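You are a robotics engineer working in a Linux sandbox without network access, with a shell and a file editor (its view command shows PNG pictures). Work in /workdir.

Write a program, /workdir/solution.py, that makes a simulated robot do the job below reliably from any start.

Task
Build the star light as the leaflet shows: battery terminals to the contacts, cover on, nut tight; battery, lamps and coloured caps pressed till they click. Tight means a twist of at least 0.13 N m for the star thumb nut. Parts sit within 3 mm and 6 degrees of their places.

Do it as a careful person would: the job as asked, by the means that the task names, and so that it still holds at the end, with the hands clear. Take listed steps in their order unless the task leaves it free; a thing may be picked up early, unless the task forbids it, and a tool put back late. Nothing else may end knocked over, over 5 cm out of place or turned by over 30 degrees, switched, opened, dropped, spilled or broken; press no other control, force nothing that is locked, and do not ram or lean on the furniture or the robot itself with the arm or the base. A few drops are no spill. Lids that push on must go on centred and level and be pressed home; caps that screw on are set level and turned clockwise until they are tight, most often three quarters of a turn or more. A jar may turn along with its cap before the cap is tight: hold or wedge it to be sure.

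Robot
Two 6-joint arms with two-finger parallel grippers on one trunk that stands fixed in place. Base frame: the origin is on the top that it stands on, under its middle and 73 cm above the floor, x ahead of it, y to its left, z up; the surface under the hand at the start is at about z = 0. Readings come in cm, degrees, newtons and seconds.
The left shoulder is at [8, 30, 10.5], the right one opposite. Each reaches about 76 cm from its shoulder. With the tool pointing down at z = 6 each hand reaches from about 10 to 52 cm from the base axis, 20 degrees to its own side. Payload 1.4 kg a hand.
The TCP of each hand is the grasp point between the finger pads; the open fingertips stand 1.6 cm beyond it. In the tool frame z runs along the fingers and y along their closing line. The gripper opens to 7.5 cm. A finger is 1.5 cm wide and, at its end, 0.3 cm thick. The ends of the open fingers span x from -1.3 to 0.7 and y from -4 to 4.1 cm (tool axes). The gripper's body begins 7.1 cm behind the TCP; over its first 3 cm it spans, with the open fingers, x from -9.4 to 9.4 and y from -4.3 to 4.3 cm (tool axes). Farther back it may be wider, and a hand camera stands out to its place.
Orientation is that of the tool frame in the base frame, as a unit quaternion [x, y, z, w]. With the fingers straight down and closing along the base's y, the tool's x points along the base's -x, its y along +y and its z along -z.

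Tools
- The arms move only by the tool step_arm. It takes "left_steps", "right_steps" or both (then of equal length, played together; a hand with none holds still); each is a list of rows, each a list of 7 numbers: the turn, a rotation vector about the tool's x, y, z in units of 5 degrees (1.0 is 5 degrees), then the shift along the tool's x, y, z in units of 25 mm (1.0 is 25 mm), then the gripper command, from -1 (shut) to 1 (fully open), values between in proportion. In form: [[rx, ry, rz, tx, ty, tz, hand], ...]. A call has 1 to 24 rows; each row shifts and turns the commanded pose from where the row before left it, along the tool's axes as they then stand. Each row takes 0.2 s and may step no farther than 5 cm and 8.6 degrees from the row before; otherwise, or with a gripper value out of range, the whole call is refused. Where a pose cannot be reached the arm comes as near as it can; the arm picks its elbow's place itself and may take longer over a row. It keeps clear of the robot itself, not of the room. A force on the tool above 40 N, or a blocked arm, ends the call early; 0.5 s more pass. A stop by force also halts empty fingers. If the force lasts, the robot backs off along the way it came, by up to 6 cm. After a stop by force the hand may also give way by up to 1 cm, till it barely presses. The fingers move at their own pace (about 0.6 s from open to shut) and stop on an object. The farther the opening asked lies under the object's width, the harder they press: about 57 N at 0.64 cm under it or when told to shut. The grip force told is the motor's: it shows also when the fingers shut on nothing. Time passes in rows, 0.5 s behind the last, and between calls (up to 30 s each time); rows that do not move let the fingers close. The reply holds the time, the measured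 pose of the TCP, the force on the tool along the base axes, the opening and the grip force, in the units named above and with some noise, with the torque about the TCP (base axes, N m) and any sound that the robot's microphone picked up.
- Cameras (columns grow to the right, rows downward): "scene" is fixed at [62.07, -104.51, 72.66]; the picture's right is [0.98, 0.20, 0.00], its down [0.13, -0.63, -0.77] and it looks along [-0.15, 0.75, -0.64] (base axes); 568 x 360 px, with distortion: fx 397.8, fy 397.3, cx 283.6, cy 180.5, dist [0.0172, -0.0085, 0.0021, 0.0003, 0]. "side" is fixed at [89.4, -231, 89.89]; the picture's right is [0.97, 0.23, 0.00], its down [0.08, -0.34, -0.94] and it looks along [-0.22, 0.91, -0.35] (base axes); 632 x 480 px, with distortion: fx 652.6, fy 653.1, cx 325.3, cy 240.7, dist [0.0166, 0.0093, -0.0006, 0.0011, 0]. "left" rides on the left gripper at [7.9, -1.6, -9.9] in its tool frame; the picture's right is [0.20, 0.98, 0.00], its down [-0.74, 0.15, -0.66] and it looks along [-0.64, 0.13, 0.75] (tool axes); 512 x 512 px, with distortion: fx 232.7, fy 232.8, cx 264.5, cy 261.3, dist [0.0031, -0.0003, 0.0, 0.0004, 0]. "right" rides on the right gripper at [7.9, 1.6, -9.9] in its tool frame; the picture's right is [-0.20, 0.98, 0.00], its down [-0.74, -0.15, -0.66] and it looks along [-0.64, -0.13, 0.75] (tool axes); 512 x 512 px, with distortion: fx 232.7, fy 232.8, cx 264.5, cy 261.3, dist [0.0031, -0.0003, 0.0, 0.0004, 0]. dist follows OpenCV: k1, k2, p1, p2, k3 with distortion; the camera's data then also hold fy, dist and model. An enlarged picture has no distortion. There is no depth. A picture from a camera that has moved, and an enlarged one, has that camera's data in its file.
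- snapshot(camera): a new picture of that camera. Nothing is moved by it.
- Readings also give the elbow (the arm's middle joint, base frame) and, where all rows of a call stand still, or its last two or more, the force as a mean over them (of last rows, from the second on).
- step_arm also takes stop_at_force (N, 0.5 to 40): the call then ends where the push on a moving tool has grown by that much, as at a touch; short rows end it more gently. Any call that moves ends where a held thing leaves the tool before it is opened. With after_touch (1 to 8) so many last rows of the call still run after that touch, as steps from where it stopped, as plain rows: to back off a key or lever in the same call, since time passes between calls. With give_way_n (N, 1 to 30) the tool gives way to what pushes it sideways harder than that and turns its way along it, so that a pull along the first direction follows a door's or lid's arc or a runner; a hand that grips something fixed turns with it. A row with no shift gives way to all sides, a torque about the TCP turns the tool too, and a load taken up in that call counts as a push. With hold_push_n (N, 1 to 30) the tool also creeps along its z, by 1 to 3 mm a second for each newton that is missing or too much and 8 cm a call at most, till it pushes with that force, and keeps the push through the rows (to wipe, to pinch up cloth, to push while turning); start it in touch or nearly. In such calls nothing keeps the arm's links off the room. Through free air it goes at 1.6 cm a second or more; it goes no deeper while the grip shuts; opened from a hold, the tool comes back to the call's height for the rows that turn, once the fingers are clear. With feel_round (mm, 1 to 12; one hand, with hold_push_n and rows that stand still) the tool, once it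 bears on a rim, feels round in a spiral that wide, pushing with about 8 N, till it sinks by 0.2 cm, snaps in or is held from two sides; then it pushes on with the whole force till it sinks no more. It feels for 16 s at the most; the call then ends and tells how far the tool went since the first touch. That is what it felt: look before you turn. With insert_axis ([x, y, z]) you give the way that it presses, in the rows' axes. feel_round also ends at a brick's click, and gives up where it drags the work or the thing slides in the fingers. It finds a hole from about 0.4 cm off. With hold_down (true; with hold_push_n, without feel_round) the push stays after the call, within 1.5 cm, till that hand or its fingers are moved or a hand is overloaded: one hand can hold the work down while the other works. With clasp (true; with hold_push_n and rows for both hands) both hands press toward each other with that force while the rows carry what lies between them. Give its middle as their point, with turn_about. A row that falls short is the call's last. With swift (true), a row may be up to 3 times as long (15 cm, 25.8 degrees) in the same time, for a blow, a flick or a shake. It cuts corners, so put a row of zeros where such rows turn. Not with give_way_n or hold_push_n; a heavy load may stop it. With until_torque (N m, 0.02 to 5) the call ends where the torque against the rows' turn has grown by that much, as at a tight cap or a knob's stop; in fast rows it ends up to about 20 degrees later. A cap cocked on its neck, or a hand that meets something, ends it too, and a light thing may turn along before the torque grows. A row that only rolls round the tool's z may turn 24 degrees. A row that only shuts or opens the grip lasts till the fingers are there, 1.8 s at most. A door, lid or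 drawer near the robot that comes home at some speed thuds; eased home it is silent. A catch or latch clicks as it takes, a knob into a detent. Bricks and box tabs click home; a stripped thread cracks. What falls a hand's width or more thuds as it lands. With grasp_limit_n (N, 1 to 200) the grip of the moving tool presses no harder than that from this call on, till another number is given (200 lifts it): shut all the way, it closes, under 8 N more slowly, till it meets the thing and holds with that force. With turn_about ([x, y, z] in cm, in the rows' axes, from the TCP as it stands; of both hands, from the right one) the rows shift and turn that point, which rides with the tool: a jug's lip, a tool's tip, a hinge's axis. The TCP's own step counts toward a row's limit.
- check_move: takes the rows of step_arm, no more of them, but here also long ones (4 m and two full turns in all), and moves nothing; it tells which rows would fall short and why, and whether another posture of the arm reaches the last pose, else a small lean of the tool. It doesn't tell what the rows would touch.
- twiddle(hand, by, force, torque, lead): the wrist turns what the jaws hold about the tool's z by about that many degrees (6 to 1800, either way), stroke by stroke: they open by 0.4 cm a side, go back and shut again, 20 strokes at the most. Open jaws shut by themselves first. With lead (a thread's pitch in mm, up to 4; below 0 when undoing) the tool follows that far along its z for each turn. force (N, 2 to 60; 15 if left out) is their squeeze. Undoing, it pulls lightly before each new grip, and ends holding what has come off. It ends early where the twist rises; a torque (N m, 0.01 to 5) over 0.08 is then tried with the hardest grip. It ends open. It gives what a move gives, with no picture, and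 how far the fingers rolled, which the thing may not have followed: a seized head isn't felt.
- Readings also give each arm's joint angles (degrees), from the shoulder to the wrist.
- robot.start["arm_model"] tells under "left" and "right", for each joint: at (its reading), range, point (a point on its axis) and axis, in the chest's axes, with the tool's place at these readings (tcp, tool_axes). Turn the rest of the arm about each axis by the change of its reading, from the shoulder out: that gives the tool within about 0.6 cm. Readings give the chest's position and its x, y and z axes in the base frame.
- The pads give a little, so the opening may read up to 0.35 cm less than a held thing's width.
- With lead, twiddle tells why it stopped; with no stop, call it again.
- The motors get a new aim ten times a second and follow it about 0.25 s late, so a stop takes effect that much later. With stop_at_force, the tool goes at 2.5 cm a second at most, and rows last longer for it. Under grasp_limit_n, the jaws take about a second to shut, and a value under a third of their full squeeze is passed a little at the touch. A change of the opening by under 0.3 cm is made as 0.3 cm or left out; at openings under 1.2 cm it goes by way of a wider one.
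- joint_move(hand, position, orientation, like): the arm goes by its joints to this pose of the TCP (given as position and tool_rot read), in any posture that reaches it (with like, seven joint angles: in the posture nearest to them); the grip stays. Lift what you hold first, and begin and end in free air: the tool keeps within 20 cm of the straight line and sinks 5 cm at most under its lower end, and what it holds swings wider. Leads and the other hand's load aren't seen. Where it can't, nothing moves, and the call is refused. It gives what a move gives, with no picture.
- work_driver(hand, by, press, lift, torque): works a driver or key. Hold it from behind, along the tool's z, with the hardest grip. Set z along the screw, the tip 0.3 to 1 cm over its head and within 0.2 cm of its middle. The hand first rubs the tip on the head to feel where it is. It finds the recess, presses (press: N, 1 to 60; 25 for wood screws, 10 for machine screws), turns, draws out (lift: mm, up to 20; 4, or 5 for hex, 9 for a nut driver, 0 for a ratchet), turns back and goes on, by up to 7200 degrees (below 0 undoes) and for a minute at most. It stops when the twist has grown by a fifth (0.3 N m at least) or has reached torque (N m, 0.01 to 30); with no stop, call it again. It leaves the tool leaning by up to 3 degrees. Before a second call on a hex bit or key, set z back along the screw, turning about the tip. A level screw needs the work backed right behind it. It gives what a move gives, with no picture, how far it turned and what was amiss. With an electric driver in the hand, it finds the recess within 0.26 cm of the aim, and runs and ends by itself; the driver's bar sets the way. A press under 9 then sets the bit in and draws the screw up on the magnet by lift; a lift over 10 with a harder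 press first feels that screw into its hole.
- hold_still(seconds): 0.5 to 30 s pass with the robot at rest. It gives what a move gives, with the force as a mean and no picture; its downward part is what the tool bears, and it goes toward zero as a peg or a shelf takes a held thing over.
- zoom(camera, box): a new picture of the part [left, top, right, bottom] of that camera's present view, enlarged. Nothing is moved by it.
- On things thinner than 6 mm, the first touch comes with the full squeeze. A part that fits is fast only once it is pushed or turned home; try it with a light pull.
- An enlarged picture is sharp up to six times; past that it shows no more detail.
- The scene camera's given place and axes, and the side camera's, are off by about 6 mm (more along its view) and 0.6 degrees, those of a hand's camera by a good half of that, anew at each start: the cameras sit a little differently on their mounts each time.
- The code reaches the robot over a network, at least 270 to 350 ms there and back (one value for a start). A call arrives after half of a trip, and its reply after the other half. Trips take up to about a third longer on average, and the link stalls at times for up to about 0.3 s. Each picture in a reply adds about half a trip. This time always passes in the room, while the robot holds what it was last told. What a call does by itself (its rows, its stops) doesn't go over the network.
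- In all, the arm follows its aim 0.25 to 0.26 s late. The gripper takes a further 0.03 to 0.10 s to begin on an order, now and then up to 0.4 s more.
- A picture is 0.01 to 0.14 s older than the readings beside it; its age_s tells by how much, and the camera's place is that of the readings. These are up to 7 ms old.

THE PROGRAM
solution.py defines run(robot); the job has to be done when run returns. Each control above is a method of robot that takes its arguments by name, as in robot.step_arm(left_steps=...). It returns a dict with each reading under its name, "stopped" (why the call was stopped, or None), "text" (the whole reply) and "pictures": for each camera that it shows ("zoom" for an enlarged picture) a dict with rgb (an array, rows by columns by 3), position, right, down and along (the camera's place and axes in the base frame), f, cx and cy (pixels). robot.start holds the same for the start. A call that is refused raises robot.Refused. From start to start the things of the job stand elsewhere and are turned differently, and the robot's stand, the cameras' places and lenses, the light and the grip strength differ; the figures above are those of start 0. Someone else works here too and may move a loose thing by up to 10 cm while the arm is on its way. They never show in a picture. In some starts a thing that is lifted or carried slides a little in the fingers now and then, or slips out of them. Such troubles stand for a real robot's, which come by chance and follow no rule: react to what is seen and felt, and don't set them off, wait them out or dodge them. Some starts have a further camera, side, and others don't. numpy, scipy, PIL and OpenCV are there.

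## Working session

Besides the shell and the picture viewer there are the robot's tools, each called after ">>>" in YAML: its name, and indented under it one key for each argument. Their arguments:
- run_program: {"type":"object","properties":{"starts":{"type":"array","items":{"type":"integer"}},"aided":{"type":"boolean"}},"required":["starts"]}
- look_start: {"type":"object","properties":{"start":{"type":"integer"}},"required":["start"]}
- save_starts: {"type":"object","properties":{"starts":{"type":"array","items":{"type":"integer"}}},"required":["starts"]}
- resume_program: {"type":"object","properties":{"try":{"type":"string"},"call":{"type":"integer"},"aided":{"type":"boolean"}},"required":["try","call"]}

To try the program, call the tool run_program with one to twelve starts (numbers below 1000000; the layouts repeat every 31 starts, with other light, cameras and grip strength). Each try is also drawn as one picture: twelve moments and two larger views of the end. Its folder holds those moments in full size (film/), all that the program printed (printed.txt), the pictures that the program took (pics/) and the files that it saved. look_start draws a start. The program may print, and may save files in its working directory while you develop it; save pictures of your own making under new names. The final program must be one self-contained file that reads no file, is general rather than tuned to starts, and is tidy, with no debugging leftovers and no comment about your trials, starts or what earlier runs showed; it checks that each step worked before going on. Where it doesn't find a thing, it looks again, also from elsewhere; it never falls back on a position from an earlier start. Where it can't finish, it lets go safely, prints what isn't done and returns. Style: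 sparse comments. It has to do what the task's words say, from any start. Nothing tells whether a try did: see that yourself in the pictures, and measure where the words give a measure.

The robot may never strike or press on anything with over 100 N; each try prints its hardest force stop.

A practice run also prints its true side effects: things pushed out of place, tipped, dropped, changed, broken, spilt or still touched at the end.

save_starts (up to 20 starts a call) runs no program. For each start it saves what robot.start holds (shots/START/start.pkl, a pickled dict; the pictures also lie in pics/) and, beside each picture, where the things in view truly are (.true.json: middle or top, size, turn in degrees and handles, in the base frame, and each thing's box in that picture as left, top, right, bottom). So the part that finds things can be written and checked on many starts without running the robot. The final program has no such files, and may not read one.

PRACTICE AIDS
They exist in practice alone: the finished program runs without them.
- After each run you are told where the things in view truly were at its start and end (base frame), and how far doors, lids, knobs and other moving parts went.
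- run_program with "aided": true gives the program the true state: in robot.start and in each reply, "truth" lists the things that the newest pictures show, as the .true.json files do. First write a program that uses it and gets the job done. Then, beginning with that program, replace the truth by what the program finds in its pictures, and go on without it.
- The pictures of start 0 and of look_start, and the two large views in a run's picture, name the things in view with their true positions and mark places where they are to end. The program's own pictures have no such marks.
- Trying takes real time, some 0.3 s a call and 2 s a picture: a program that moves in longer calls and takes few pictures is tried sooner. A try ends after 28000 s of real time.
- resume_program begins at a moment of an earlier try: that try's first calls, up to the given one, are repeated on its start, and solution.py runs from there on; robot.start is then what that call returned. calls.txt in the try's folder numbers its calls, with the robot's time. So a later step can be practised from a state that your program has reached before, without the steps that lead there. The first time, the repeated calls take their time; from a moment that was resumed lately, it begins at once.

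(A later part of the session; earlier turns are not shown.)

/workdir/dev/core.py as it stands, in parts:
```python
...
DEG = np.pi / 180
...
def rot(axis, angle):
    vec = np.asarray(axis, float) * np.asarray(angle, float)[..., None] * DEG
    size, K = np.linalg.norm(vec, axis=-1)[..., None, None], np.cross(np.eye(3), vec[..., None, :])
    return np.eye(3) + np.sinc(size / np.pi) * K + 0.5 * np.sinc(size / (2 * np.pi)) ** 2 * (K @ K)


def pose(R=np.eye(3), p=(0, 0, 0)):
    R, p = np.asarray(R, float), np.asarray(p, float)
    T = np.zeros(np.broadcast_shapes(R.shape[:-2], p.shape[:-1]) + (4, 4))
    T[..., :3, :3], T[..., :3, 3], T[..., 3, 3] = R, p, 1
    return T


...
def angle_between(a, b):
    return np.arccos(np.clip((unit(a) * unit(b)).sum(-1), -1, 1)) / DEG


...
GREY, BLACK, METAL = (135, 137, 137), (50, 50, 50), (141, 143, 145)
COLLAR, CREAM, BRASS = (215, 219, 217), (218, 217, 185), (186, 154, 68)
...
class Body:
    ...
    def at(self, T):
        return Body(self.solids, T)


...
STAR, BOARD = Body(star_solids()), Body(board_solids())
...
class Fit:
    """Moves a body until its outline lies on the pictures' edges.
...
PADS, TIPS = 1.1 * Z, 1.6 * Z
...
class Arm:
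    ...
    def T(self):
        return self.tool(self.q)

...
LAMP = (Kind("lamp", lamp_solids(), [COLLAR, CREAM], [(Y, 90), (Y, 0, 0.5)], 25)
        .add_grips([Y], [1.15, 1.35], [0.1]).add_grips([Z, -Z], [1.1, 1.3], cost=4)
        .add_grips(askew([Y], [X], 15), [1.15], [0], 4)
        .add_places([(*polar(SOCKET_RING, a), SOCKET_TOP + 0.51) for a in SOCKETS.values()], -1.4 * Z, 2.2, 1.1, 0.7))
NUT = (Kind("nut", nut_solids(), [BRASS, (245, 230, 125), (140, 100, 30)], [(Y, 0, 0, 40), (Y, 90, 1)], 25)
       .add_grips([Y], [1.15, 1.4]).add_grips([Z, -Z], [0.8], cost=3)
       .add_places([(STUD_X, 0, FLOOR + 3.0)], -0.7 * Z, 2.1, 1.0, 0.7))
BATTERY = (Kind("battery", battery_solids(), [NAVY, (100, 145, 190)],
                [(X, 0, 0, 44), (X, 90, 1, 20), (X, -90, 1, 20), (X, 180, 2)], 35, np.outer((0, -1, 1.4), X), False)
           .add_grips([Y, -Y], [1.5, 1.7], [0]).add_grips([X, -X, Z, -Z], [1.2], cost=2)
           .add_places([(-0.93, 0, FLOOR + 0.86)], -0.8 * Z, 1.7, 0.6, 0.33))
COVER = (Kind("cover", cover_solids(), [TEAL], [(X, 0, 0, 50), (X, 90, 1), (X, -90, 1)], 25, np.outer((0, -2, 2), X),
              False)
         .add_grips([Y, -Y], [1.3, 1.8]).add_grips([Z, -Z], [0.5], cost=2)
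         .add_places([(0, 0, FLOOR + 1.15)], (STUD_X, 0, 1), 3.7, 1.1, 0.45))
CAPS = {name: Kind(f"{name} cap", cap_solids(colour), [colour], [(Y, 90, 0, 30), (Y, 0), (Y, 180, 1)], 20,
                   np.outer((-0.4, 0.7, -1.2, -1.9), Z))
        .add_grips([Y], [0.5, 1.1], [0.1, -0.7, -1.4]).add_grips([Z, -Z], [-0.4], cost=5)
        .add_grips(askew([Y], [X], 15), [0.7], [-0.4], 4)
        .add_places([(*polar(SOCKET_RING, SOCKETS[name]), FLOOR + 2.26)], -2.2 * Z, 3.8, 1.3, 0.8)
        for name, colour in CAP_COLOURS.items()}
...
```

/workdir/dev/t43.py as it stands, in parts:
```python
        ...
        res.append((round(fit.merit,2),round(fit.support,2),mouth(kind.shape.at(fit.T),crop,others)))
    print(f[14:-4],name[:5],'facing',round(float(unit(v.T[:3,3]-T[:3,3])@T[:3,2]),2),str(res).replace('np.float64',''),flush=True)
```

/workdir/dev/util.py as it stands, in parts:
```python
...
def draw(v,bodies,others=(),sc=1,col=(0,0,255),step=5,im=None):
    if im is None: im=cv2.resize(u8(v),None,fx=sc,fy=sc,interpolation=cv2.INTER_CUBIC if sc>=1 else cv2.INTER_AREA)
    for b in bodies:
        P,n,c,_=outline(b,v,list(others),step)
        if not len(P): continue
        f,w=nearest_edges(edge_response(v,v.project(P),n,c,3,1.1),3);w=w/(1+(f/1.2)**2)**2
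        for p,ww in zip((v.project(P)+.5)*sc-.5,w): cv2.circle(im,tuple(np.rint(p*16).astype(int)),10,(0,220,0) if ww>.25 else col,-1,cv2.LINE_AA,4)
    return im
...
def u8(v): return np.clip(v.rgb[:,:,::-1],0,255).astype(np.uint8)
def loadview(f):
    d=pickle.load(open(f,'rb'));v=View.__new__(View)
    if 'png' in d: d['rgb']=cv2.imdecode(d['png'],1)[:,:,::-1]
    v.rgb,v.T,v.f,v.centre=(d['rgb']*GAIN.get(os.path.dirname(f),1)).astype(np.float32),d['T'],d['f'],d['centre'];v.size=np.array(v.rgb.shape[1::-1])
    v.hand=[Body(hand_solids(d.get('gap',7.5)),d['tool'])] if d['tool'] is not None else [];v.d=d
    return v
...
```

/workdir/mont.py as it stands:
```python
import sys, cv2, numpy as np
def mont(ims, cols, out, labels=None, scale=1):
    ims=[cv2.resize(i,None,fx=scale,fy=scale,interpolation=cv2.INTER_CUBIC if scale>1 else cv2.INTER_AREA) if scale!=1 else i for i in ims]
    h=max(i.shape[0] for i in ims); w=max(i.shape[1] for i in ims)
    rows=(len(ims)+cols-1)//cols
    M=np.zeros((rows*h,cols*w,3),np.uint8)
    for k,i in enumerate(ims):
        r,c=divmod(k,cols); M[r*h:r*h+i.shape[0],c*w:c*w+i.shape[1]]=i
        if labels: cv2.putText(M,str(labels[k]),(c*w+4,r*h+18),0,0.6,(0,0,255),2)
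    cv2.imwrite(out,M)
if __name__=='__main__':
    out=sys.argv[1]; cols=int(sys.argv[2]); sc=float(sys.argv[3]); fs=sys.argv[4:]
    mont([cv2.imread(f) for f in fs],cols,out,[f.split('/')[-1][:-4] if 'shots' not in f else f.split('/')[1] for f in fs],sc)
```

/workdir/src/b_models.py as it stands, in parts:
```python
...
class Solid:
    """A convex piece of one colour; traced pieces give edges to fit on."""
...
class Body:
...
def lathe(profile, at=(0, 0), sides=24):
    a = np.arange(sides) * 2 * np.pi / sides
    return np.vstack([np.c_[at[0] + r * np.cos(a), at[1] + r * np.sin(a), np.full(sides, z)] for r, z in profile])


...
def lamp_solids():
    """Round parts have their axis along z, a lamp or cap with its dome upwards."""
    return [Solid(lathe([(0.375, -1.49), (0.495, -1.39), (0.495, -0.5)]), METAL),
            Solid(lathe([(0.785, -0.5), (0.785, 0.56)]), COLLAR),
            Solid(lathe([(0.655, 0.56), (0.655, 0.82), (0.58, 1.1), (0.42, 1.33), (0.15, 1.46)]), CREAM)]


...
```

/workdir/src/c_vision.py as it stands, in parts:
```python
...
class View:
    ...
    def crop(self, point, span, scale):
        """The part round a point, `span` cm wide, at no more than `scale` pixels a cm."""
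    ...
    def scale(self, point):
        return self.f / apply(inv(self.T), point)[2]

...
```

```bash
cd /workdir && for s in 10 4; do ./L 032_start$s "" 170 | grep "TRUE\|in hand\| or \|felt\|  *sunk \[" | sed 's/array//g; s/, {}//'; done
```

```text
[50 95s] TRUE lying (([-29.49, -10.17, 1.7 ]), -68.0, 90, {'foot_top_z': [0.9, 2.5]}) [-29.09 -9.95 1.69] [ 0.94 0.35 -0.01]
[56 105s] TRUE closed (([-29.42, -10.24, 1.7 ]), -68.0, 90, {'foot_top_z': [0.9, 2.5]}) believed [-29.12 -9.88 1.71] [ 0.93 0.36 -0.01]
[58 107s] TRUE lifted (([-29.34, -10.03, 5.4 ]), -68.0, 90, {'foot_top_z': [4.6, 6.2]}) believed [-28.91 -9.51 5.43] [ 0.94 0.35 -0. ]
[62 114s] in hand lamp 0.41 0.31 [0.04 0.04 0. 0.06 0.09 0.01] at [-0.08 0.04 1.09] 1.46
[62 114s] or 0.49 0.39 [ 0.17 0.02 0.1 1.1 9.3 -0.99]
[63 114s] TRUE hover (([-8.34, 2.77, 6.3 ]), 183.0, 1, {'foot_top_z': [4.8, 7.8]}) believed [-8.33 2.95 6.37] [-0. -0.01 1. ]
[73 127s] sunk [0.12 0.04 0.99] 1.19 [-7.1 3.5 7.2]
[74 127s] TRUE plunged (([-8.27, 2.7 , 5. ]), 184.0, 2, {'foot_top_z': [3.5, 6.5]}) believed [-8.23 2.86 5.04] [-0.03 0. 1. ]
[75 132s] STOP step_arm stopped in row 3 (right hand): it sank and bears again, or is held from two sides; the commanded pose is now the measured one
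[75 132s] felt [ 0.01 -0.02 0.34] 0.39 [-2.4 -0.7 1.8]
[76 132s] TRUE sunk (([-8.41, 2.7 , 4.3 ]), 184.0, 4, {'foot_top_z': [2.8, 5.9]}) believed [-8.42 2.82 4.39] [-0.09 0.01 1. ]
[83 140s] TRUE lying (([-8.34, 2.63, 4.3 ]), 184.0, 0, {'foot_top_z': [2.8, 5.8]}) [-8.29 2.8 4.22] [0. 0. 1.]
[90 149s] TRUE closed (([-8.34, 2.63, 4.3 ]), 185.0, 1, {'foot_top_z': [2.8, 5.9]}) believed [-8.27 2.84 4.24] [0. 0.01 1. ]
[95 155s] in hand lamp 0.34 0.3 [ 0.11 0.01 -0.01 0.13 -0.5 -0.1 ] at [0.02 0.01 1.25] 1.43
[95 155s] or 0.39 0.37 [ 0.08 0.03 -0.3 0.22 -2.61 -1. ]
[96 155s] TRUE hover (([8.41, 2.42, 6.6 ]), 174.0, 1, {'foot_top_z': [5.1, 8.1]}) believed [8.49 2.5 6.35] [0.01 0. 1. ]
[104 166s] sunk [ 0.04 -0.05 0.09] 0.23 [-2.7 -0.1 5.4]
[105 166s] TRUE plunged (([8.34, 2.63, 4.3 ]), 175.0, 0, {'foot_top_z': [2.8, 5.8]}) believed [8.49 2.74 4.04] [0.01 0.02 1. ]
[106 166s] TRUE sunk (([8.41, 2.7 , 4.3 ]), 175.0, 0, {'foot_top_z': [2.8, 5.8]}) believed [8.49 2.74 4.04] [0.01 0.02 1. ]
[119 186s] TRUE lying (([-36.27, 6.24, 0.8 ]), 204.0, 90, {'foot_top_z': [-0.3, 1.9]}) [-36.16 6.14 0.77] [ 0.42 -0.91 0.01]
[125 196s] TRUE closed (([-36.35, 6.17, 0.8 ]), 203.0, 90, {'foot_top_z': [-0.3, 1.9]}) believed [-36.2 6.12 0.77] [ 0.42 -0.91 0.01]
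[127 199s] TRUE lifted (([-36.42, 6.38, 4.4 ]), 202.0, 91, {'foot_top_z': [3.3, 5.5]}) believed [-36.15 6.48 4.57] [ 0.41 -0.91 -0.01]
[131 206s] in hand lamp 0.42 0.32 [0.17 0.06 0.01 0.06 0.13 0.05] at [0.19 0.06 1.41] 1.39
[131 206s] or 0.54 0.44 [ 0.36 0.08 0.15 7.53 14.35 -23.32]
[132 206s] TRUE hover (([-4.95, -7.27, 6.2 ]), -55.0, 3, {'foot_top_z': [4.6, 7.7]}) believed [-5.11 -7.07 6.42] [-0. -0.01 1. ]
[140 217s] sunk [ 0.19 -0.05 1.08] 1.25 [-3.7 4.1 6.3]
[141 217s] TRUE plunged (([-4.95, -7.13, 5.1 ]), -53.0, 0, {'foot_top_z': [3.6, 6.6]}) believed [-5.07 -6.94 5.19] [-0.03 0.03 1. ]
[142 222s] STOP step_arm stopped in row 3 (right hand): it sank and bears again, or is held from two sides; the commanded pose is now the measured one
[142 222s] felt [ 0.04 -0.07 0.46] 0.6 [-2.5 -2.3 4.9]
[143 222s] TRUE sunk (([-5.16, -7.2 , 4.4 ]), -53.0, 3, {'foot_top_z': [2.9, 5.9]}) believed [-5.28 -6.94 4.57] [-0.08 0.05 1. ]
[150 231s] TRUE lying (([-5.16, -7.2 , 4.3 ]), -54.0, 0, {'foot_top_z': [2.8, 5.8]}) [-5.1 -6.99 4.22] [0. 0. 1.]
[158 241s] TRUE closed (([-5.16, -7.2 , 4.3 ]), -55.0, 0, {'foot_top_z': [2.8, 5.8]}) believed [-5.03 -7.01 4.26] [-0. -0. 1.]
[163 250s] in hand lamp 0.39 0.31 [ 0.02 0.01 0.01 0.06 -0.68 -0.04] at [0.01 0.01 1.16] 1.46
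[163 250s] or 0.42 0.34 [ 0.03 0. 0.08 1. -1.43 -0.03]
[164 250s] TRUE hover (([0.07, 8.78, 6.8 ]), 55.0, 1, {'foot_top_z': [5.3, 8.3]}) believed [0.11 8.9 6.59] [ 0.01 -0.01 1. ]
[175 264s] sunk [ 0.13 -0.05 0.12] 0.29 [1.1 1.6 6.4]
[176 264s] TRUE plunged (([0. , 8.71, 4.3 ]), 56.0, 2, {'foot_top_z': [2.8, 5.9]}) believed [0.18 8.83 4.07] [-0.01 0.01 1. ]
[177 264s] TRUE sunk (([0. , 8.71, 4.3 ]), 56.0, 2, {'foot_top_z': [2.8, 5.9]}) believed [0.18 8.83 4.07] [-0.01 0.01 1. ]
[190 282s] TRUE lying (([-20.36, -12.93, 1.7 ]), 78.0, 90, {'foot_top_z': [0.8, 2.6]}) [-20.42 -12.71 1.68] [-0.98 0.22 0.02]
[197 293s] TRUE closed (([-20.44, -13. , 1.7 ]), 78.0, 90, {'foot_top_z': [0.7, 2.6]}) believed [-20.43 -12.77 1.68] [-0.98 0.22 0.02]
[199 295s] TRUE lifted (([-20.51, -12.93, 5.4 ]), 78.0, 90, {'foot_top_z': [4.4, 6.4]}) believed [-20.58 -12.56 5.43] [-0.98 0.22 0.02]
[212 319s] TRUE lying (([-22.13, -10.03, 1.7 ]), -111.0, 90, {'foot_top_z': [0.7, 2.6]}) [-21.82 -9.91 1.68] [ 0.93 -0.35 -0.01]
[219 333s] TRUE closed (([-22.13, -10.03, 1.7 ]), -111.0, 90, {'foot_top_z': [0.7, 2.6]}) believed [-21.78 -9.81 1.66] [ 0.94 -0.35 -0.01]
[221 335s] TRUE lifted (([-22.13, -9.89, 5.6 ]), -110.0, 90, {'foot_top_z': [4.7, 6.6]}) believed [-21.83 -9.53 5.65] [ 0.94 -0.35 -0.01]
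[225 342s] in hand lamp 0.41 0.28 [ 0.03 0.04 0. -0.02 0.06 -0.01] at [-0. 0.04 1.29] 1.43
[225 342s] or 0.51 0.38 [ 0.13 -0.02 0.06 4.03 8.41 0.22]
[226 342s] TRUE hover (([-8.13, 2.7 , 6.4 ]), 194.0, 1, {'foot_top_z': [4.9, 7.9]}) believed [-8.2 2.87 6.36] [ 0. -0.01 1. ]
[238 358s] sunk [ 0.19 -0.03 0.15] 0.31 [-2.9 1.7 5.8]
[239 358s] TRUE plunged (([-8.27, 2.7 , 4.3 ]), 195.0, 1, {'foot_top_z': [2.8, 5.8]}) believed [-8.26 2.82 4.2 ] [-0.04 0. 1. ]
[240 358s] TRUE sunk (([-8.27, 2.7 , 4.3 ]), 195.0, 1, {'foot_top_z': [2.8, 5.8]}) believed [-8.26 2.82 4.2 ] [-0.04 0. 1. ]
[247 365s] TRUE lying (([-8.34, 2.63, 4.3 ]), 195.0, 0, {'foot_top_z': [2.8, 5.8]}) [-8.32 2.82 4.22] [0. 0. 1.]
[254 374s] TRUE closed (([-8.34, 2.63, 4.3 ]), 195.0, 1, {'foot_top_z': [2.8, 5.9]}) believed [-8.3 2.87 4.22] [0. 0.01 1. ]
[50 96s] TRUE lying (([-24.82, -0.27, 1.7 ]), 173.0, 90, {'foot_top_z': [0.8, 2.5]}) [-24.94 -0.47 1.64] [-0.13 -0.99 -0.01]
[59 110s] TRUE closed (([-24.75, -0.34, 1.7 ]), 173.0, 90, {'foot_top_z': [0.8, 2.6]}) believed [-24.82 -0.49 1.58] [-0.13 -0.99 -0.01]
[61 112s] TRUE lifted (([-24.89, -0.06, 5.4 ]), 170.0, 90, {'foot_top_z': [4.5, 6.3]}) believed [-25.06 -0.11 5.43] [-0.13 -0.99 -0.02]
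[65 120s] in hand lamp 0.4 0.3 [0.01 0.05 0.01 0.1 0.29 0.03] at [-0.06 0.05 1.36] 1.43
[65 120s] or 0.48 0.39 [ 0.12 0. 0.12 4.47 12.62 0.65]
[66 120s] TRUE hover (([-5.09, -7.27, 6.1 ]), -11.0, 1, {'foot_top_z': [4.5, 7.6]}) believed [-5.14 -7.12 6.28] [0. 0. 1.]
[77 135s] sunk [ 0.12 -0.03 1.1 ] 1.27 [-3.1 2.6 6.1]
[78 135s] TRUE plunged (([-5.02, -7.2 , 5.1 ]), -11.0, 2, {'foot_top_z': [3.6, 6.6]}) believed [-5.08 -6.92 5.22] [-0.03 0.04 1. ]
[79 139s] STOP step_arm stopped in row 3 (right hand): it sank and bears again, or is held from two sides; the commanded pose is now the measured one
[79 139s] felt [ 0.05 -0.09 0.38] 0.5 [-1.8 -2.8 4.5]
[80 139s] TRUE sunk (([-5.16, -7.2 , 4.4 ]), -11.0, 1, {'foot_top_z': [2.9, 5.9]}) believed [-5.21 -6.97 4.5 ] [-0.08 0.04 1. ]
[87 149s] TRUE lying (([-5.09, -7.27, 4.3 ]), -11.0, 0, {'foot_top_z': [2.8, 5.8]}) [-5.11 -7.07 4.22] [0. 0. 1.]
[93 157s] TRUE closed (([-5.16, -7.2 , 4.3 ]), -12.0, 0, {'foot_top_z': [2.8, 5.8]}) believed [-5.17 -7.04 4.29] [-0. 0. 1.]
[98 167s] in hand lamp 0.43 0.32 [-0. 0.02 0. 0.03 -0.73 -0.02] at [0.15 0.02 1.21] 1.46
[98 167s] or 0.46 0.36 [-0.02 0.02 -0.07 0.47 -2.42 1.08]
[99 167s] TRUE hover (([0. , 8.57, 6.6 ]), -132.0, 0, {'foot_top_z': [5.1, 8.1]}) believed [0.14 8.72 6.44] [-0. 0.01 1. ]
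[111 183s] sunk [-0.1 0.03 0.14] 0.28 [3.5 1.3 5.3]
[112 183s] TRUE plunged (([0. , 8.71, 4.3 ]), -133.0, 1, {'foot_top_z': [2.8, 5.8]}) believed [0.04 8.91 4.11] [0.01 0.02 1. ]
[113 183s] TRUE sunk (([0. , 8.71, 4.3 ]), -133.0, 1, {'foot_top_z': [2.8, 5.8]}) believed [0.04 8.91 4.11] [0.01 0.02 1. ]
[126 204s] TRUE lying (([-31.61, 15.71, 1.7 ]), 14.0, 90, {'foot_top_z': [0.7, 2.6]}) [-31.64 15.5 1.68] [ 0.25 -0.97 0. ]
[132 214s] TRUE closed (([-31.61, 15.71, 1.7 ]), 14.0, 90, {'foot_top_z': [0.7, 2.6]}) believed [-31.61 15.5 1.45] [ 0.25 -0.97 0. ]
[134 216s] TRUE lifted (([-31.75, 15.71, 5.1 ]), 13.0, 90, {'foot_top_z': [4.2, 6.1]}) believed [-31.82 15.62 5.16] [ 0.25 -0.97 -0.01]
[138 224s] in hand lamp 0.41 0.3 [ 0.19 0.04 0.02 -0.04 0.18 0.01] at [0.2 0.04 1.16] 1.43
[138 224s] or 0.48 0.37 [ 0.29 -0.03 0.14 5.99 7.38 -24.63]
[139 224s] TRUE hover (([-8.2 , 2.77, 6.3 ]), 175.0, 1, {'foot_top_z': [4.7, 7.8]}) believed [-8.21 2.98 6.34] [-0.01 -0. 1. ]
[151 240s] sunk [0.18 0. 1. ] 1.16 [-4.1 -0.3 6.1]
[152 240s] TRUE plunged (([-8.27, 2.7 , 5.1 ]), 176.0, 3, {'foot_top_z': [3.5, 6.6]}) believed [-8.22 2.91 5.06] [-0.04 0.01 1. ]
[153 247s] STOP step_arm stopped in row 3 (right hand): it sank and bears again, or is held from two sides; the commanded pose is now the measured one
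[153 247s] felt [0.3 0.06 0.33] 0.33 [-2. -1. 0.1]
[154 247s] TRUE sunk (([-8.27, 2.7 , 4.4 ]), 176.0, 4, {'foot_top_z': [2.9, 6.0]}) believed [-8.19 2.92 4.38] [-0.11 -0.02 0.99]
[161 255s] TRUE lying (([-8.34, 2.63, 4.3 ]), 175.0, 0, {'foot_top_z': [2.8, 5.8]}) [-8.21 2.71 4.22] [0. 0. 1.]
[170 267s] TRUE closed (([-8.34, 2.63, 4.3 ]), 175.0, 1, {'foot_top_z': [2.8, 5.8]}) believed [-8.17 2.77 4.21] [-0. 0.01 1. ]
[183 282s] TRUE lying (([-18.53, 8.71, 1.7 ]), 221.0, 90, {'foot_top_z': [0.7, 2.6]}) [-18.41 8.57 1.68] [ 0.65 -0.76 0. ]
[192 298s] TRUE closed (([-18.6 , 8.64, 1.7 ]), 221.0, 90, {'foot_top_z': [0.7, 2.6]}) believed [-18.36 8.61 1.58] [ 0.65 -0.76 0. ]
[194 300s] TRUE lifted (([-18.53, 8.99, 5.3 ]), 222.0, 90, {'foot_top_z': [4.4, 6.3]}) believed [-18.26 9.08 5.36] [ 0.65 -0.76 -0.01]
[198 308s] in hand lamp 0.42 0.32 [ 0.17 0.05 0.01 -0.07 0.04 0. ] at [0.01 0.05 1.15] 1.41
[198 308s] or 0.5 0.4 [ 0.3 0.01 0.08 2.51 9.41 24.72]
[199 308s] TRUE hover (([-4.74, -7.34, 6.2 ]), 185.0, 0, {'foot_top_z': [4.6, 7.7]}) believed [-4.96 -7.03 6.29] [-0. -0. 1.]
[206 317s] sunk [ 0.18 -0.14 0.93] 1.09 [-4.4 1.2 6.1]
[207 317s] TRUE plunged (([-5.16, -7.2 , 5. ]), 186.0, 3, {'foot_top_z': [3.4, 6.5]}) believed [-5.14 -6.98 5.04] [-0.03 0.04 1. ]
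[208 323s] STOP step_arm stopped in row 3 (right hand): it sank and bears again, or is held from two sides; the commanded pose is now the measured one
[208 323s] felt [ 0.21 -0.11 0.28] 0.36 [-1.4 0.6 2.9]
[209 323s] TRUE sunk (([-5.02, -7.2 , 4.3 ]), 188.0, 3, {'foot_top_z': [2.8, 5.9]}) believed [-5.12 -6.97 4.4 ] [-0.04 0.02 1. ]
[216 332s] TRUE lying (([-5.16, -7.2 , 4.3 ]), 189.0, 0, {'foot_top_z': [2.8, 5.8]}) [-5.06 -7.1 4.22] [0. 0. 1.]
[222 340s] TRUE closed (([-5.09, -7.27, 4.3 ]), 188.0, 0, {'foot_top_z': [2.8, 5.8]}) believed [-5.05 -7.08 4.3 ] [-0. 0. 1.]
```

```bash
cd /workdir/dev && cat > t46.py <<'EOF'
from util import *
fs=['032_start10/d0062_hand','032_start10/d0225_hand','032_start4/d0065_hand','032_start10/d0095_hand','030_start10/d0503_confirm','030_start10/d0478_sits']
ims=[]
for f in fs:
    v=loadview(f'/workdir/runs/{f}.pkl');T=v.d['bodies'][0];c=v.crop(T[:3,3],3.6,1000);sc=400/c.size[0]
    raw=cv2.resize(u8(c),(400,400),interpolation=cv2.INTER_CUBIC);o=cv2.resize(draw(c,[LAMP.shape.at(T)],[STAR,BOARD],sc,step=3),(400,400))
    ims.append(np.vstack([raw,o]));print(f,c.size,v.scale(T[:3,3]))
cv2.imwrite('/workdir/m.png',np.vstack([np.hstack(ims[:3]),np.hstack(ims[3:])]))
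EOF
python3 t46.py
```

```text
032_start10/d0062_hand [230 231] 63.96756353961037
032_start10/d0225_hand [229 228] 63.52249075968652
032_start4/d0065_hand [229 228] 63.58351643408711
032_start10/d0095_hand [230 229] 63.72104586848845
030_start10/d0503_confirm [234 234] 64.99378808075812
030_start10/d0478_sits [170 169] 46.9835477091438
```

View /workdir/m.png

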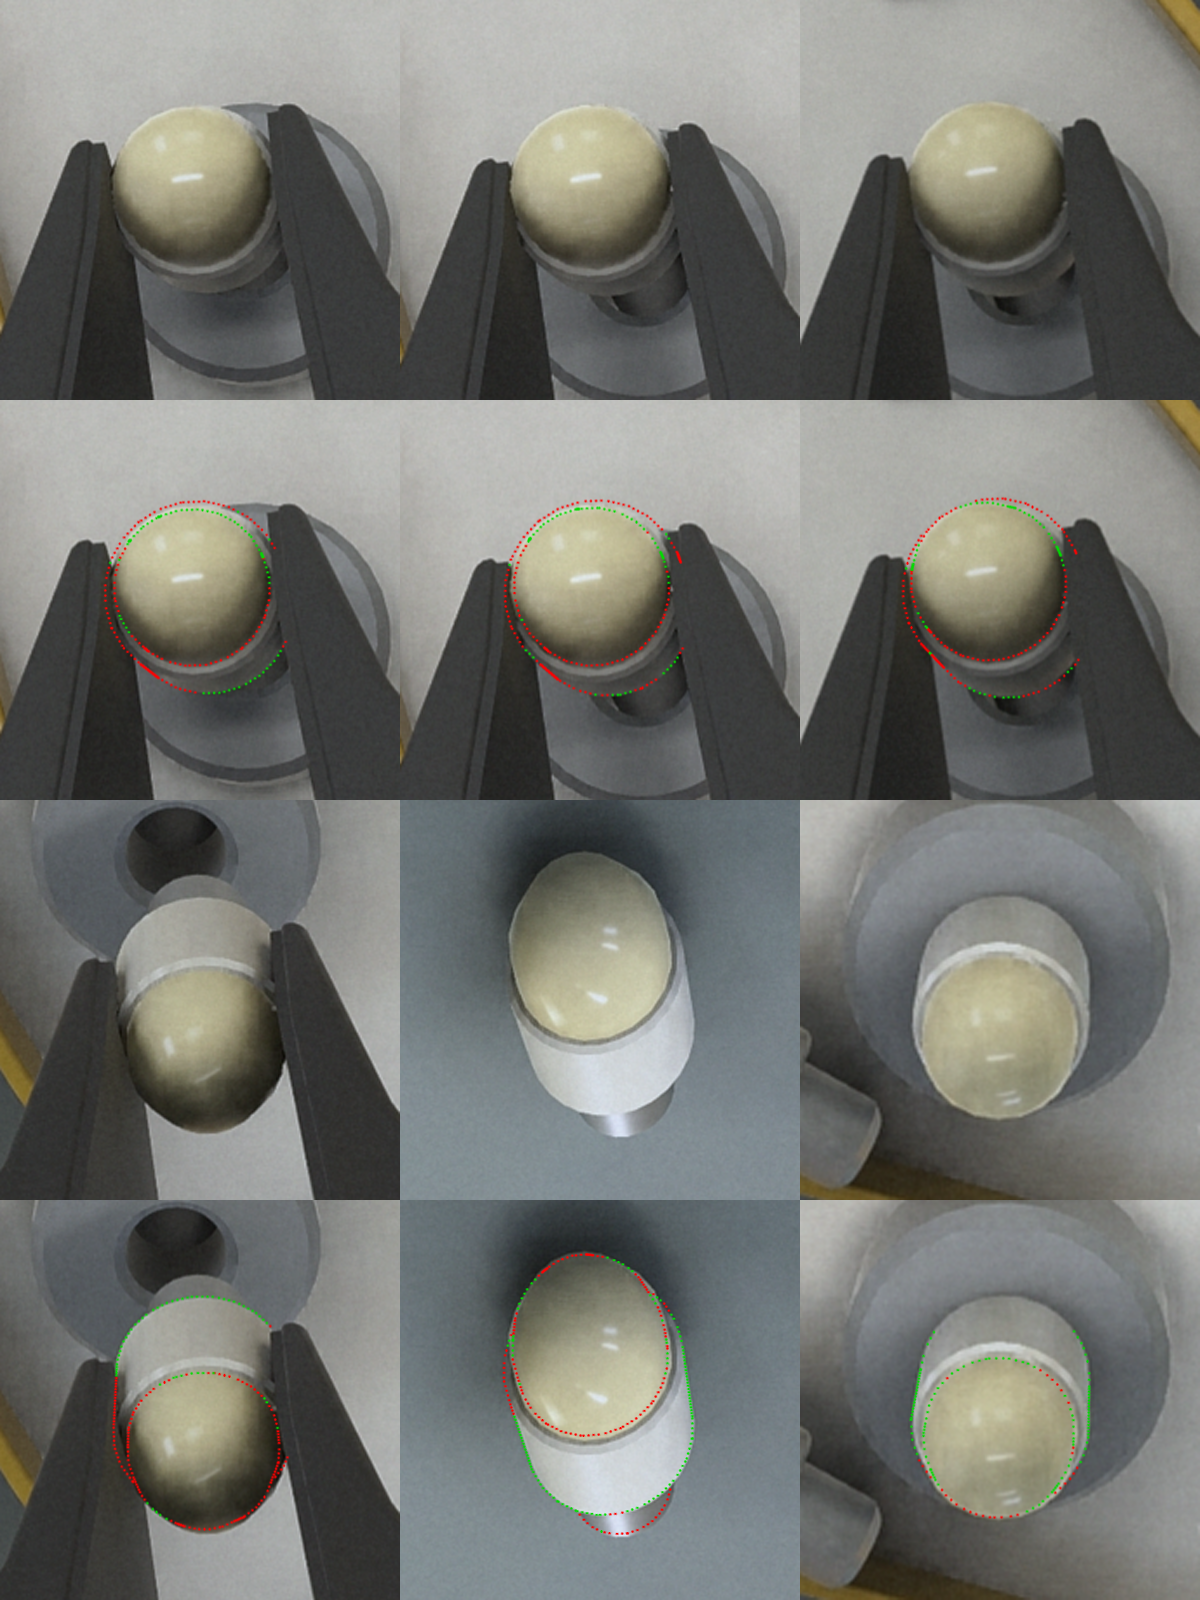

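```bash
cd /workdir/dev && cat > t47.py <<'EOF'
from util import *
import re
KINDS={k.name:k for k in [LAMP,NUT,BATTERY,COVER,*CAPS.values()]}
def lamp_items(pattern,step=1):
    items=[]
    for run in sorted(glob.glob('/workdir/runs/'+pattern)):
        txt=open(run+'/log.txt').read()
        for m in re.finditer(r'\[(\d+) \d+s\] (in hand|confirm|sits) lamp (\S+) (\S+)',txt):
            tag={'in hand':'hand'}.get(m[2],m[2]);f=f'{run}/d{int(m[1]):04d}_{tag}.pkl'
            if float(m[3])<(.25 if tag=='hand' else .45) or not os.path.exists(f): continue
            v=loadview(f);T=v.d['bodies'][0]
            if tag=='hand':
                S=v.d['start']
                if angle_between(S[:3,2],T[:3,2])>4 or S[2,2]<.99: continue
                T=pose(S[:3,:3],T[:3,3])
            if v.scale(T[:3,3])<40: continue
            c=v.crop(T[:3,3],5,45)
            items.append((tag,c,T,v.hand[0].T,f))
    return items[::step]
def make(p,dome,collar,metal):
    cr,cb,bb,ct,tb,dr,ds,dt,br,bt=p
    a=np.array([25,48,68,85])*DEG
    return [Solid(lathe([(br-.12,bt),(br,bt+.1),(br,cb)]),metal),Solid(lathe([(cr-abs(bb),cb),(cr,cb+abs(bb)),(cr,ct-abs(tb)),(cr-abs(tb),ct)]),collar),
      Solid(lathe([(dr,ct),(dr,ds)]+list(zip(dr*np.cos(a),ds+(dt-ds)*np.sin(a)))),dome)]
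def fits(solids,items,loose=False):
    out=[]
    for tag,c,T,tool,f in items:
        if tag=='hand': fit=Fit(Body(solids,T),[c],[STAR,BOARD],[.25,.1,.1,7,15,7] if loose else [.25,.06,.1,.6,1,.6],tool@pose(rot(Y,-36),PADS),(6,4,3),step=4)
        else: fit=Fit(Body(solids,T),[c],[STAR,BOARD],[.2,.2,.2,.7,.7,2],None,(5,3),step=4)
        out.append(fit)
    return out
if __name__=='__main__':
    items=lamp_items('03[02]*');print(len(items),sum(i[0]=='hand' for i in items))
    items=[i for i in items if i[0]=='hand'][::2]+[i for i in items if i[0]!='hand'][::3]
    def score(S):
        F=fits(S,items);return np.mean([f.support for f in F]),[round(np.mean([f.support for f,i in zip(F,items) if i[0]==t]),3) for t in('hand','confirm','sits')],np.mean([f.count for f in F])
    t=time.time();print('old',score(lamp_solids()),time.time()-t)
    p=np.array([.785,-.5,.02,.56,.07,.675,.8,1.47,.495,-1.49])
    for dome in [CREAM,(200,196,160),(185,180,140),(170,165,125),(150,146,110)]:
        for collar in [COLLAR,(195,197,197),(175,177,177)]:
            print(dome,collar,score(make(p,dome,collar,METAL)),flush=True)
EOF
python3 t47.py | sed 's/np.float64//g'
```

```text
148 41
old ((0.4760571554529787), [(0.313), (0.433), (0.695)], (126.64912280701755)) 0.4039323329925537
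(218, 217, 185) (215, 219, 217) ((0.5069299046811273), [(0.314), (0.499), (0.727)], (122.50877192982456))
(218, 217, 185) (195, 197, 197) ((0.535542474973493), [(0.317), (0.556), (0.759)], (122.73684210526316))
(218, 217, 185) (175, 177, 177) ((0.52958643772699), [(0.317), (0.596), (0.705)], (122.47368421052632))
(200, 196, 160) (215, 219, 217) ((0.4840082600653922), [(0.324), (0.469), (0.675)], (122.35087719298245))
(200, 196, 160) (195, 197, 197) ((0.5062869542143158), [(0.312), (0.496), (0.73)], (122.56140350877193))
(200, 196, 160) (175, 177, 177) ((0.527125931653293), [(0.318), (0.532), (0.754)], (122.59649122807018))
(185, 180, 140) (215, 219, 217) ((0.45829069742834966), [(0.302), (0.447), (0.641)], (122.28070175438596))
(185, 180, 140) (195, 197, 197) ((0.479162672618956), [(0.3), (0.465), (0.69)], (122.40350877192982))
(185, 180, 140) (175, 177, 177) ((0.5021874762334472), [(0.305), (0.487), (0.733)], (122.47368421052632))
(170, 165, 125) (215, 219, 217) ((0.4342049996185977), [(0.286), (0.428), (0.604)], (122.2280701754386))
(170, 165, 125) (195, 197, 197) ((0.4602721123315561), [(0.3), (0.448), (0.649)], (122.29824561403508))
(170, 165, 125) (175, 177, 177) ((0.4789529230263099), [(0.299), (0.463), (0.692)], (122.33333333333333))
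(150, 146, 110) (215, 219, 217) ((0.40072166297987327), [(0.27), (0.394), (0.551)], (122.12280701754386))
(150, 146, 110) (195, 197, 197) ((0.42698114032671597), [(0.297), (0.412), (0.584)], (122.14035087719299))
(150, 146, 110) (175, 177, 177) ((0.4526726337167388), [(0.319), (0.429), (0.622)], (122.3157894736842))
```

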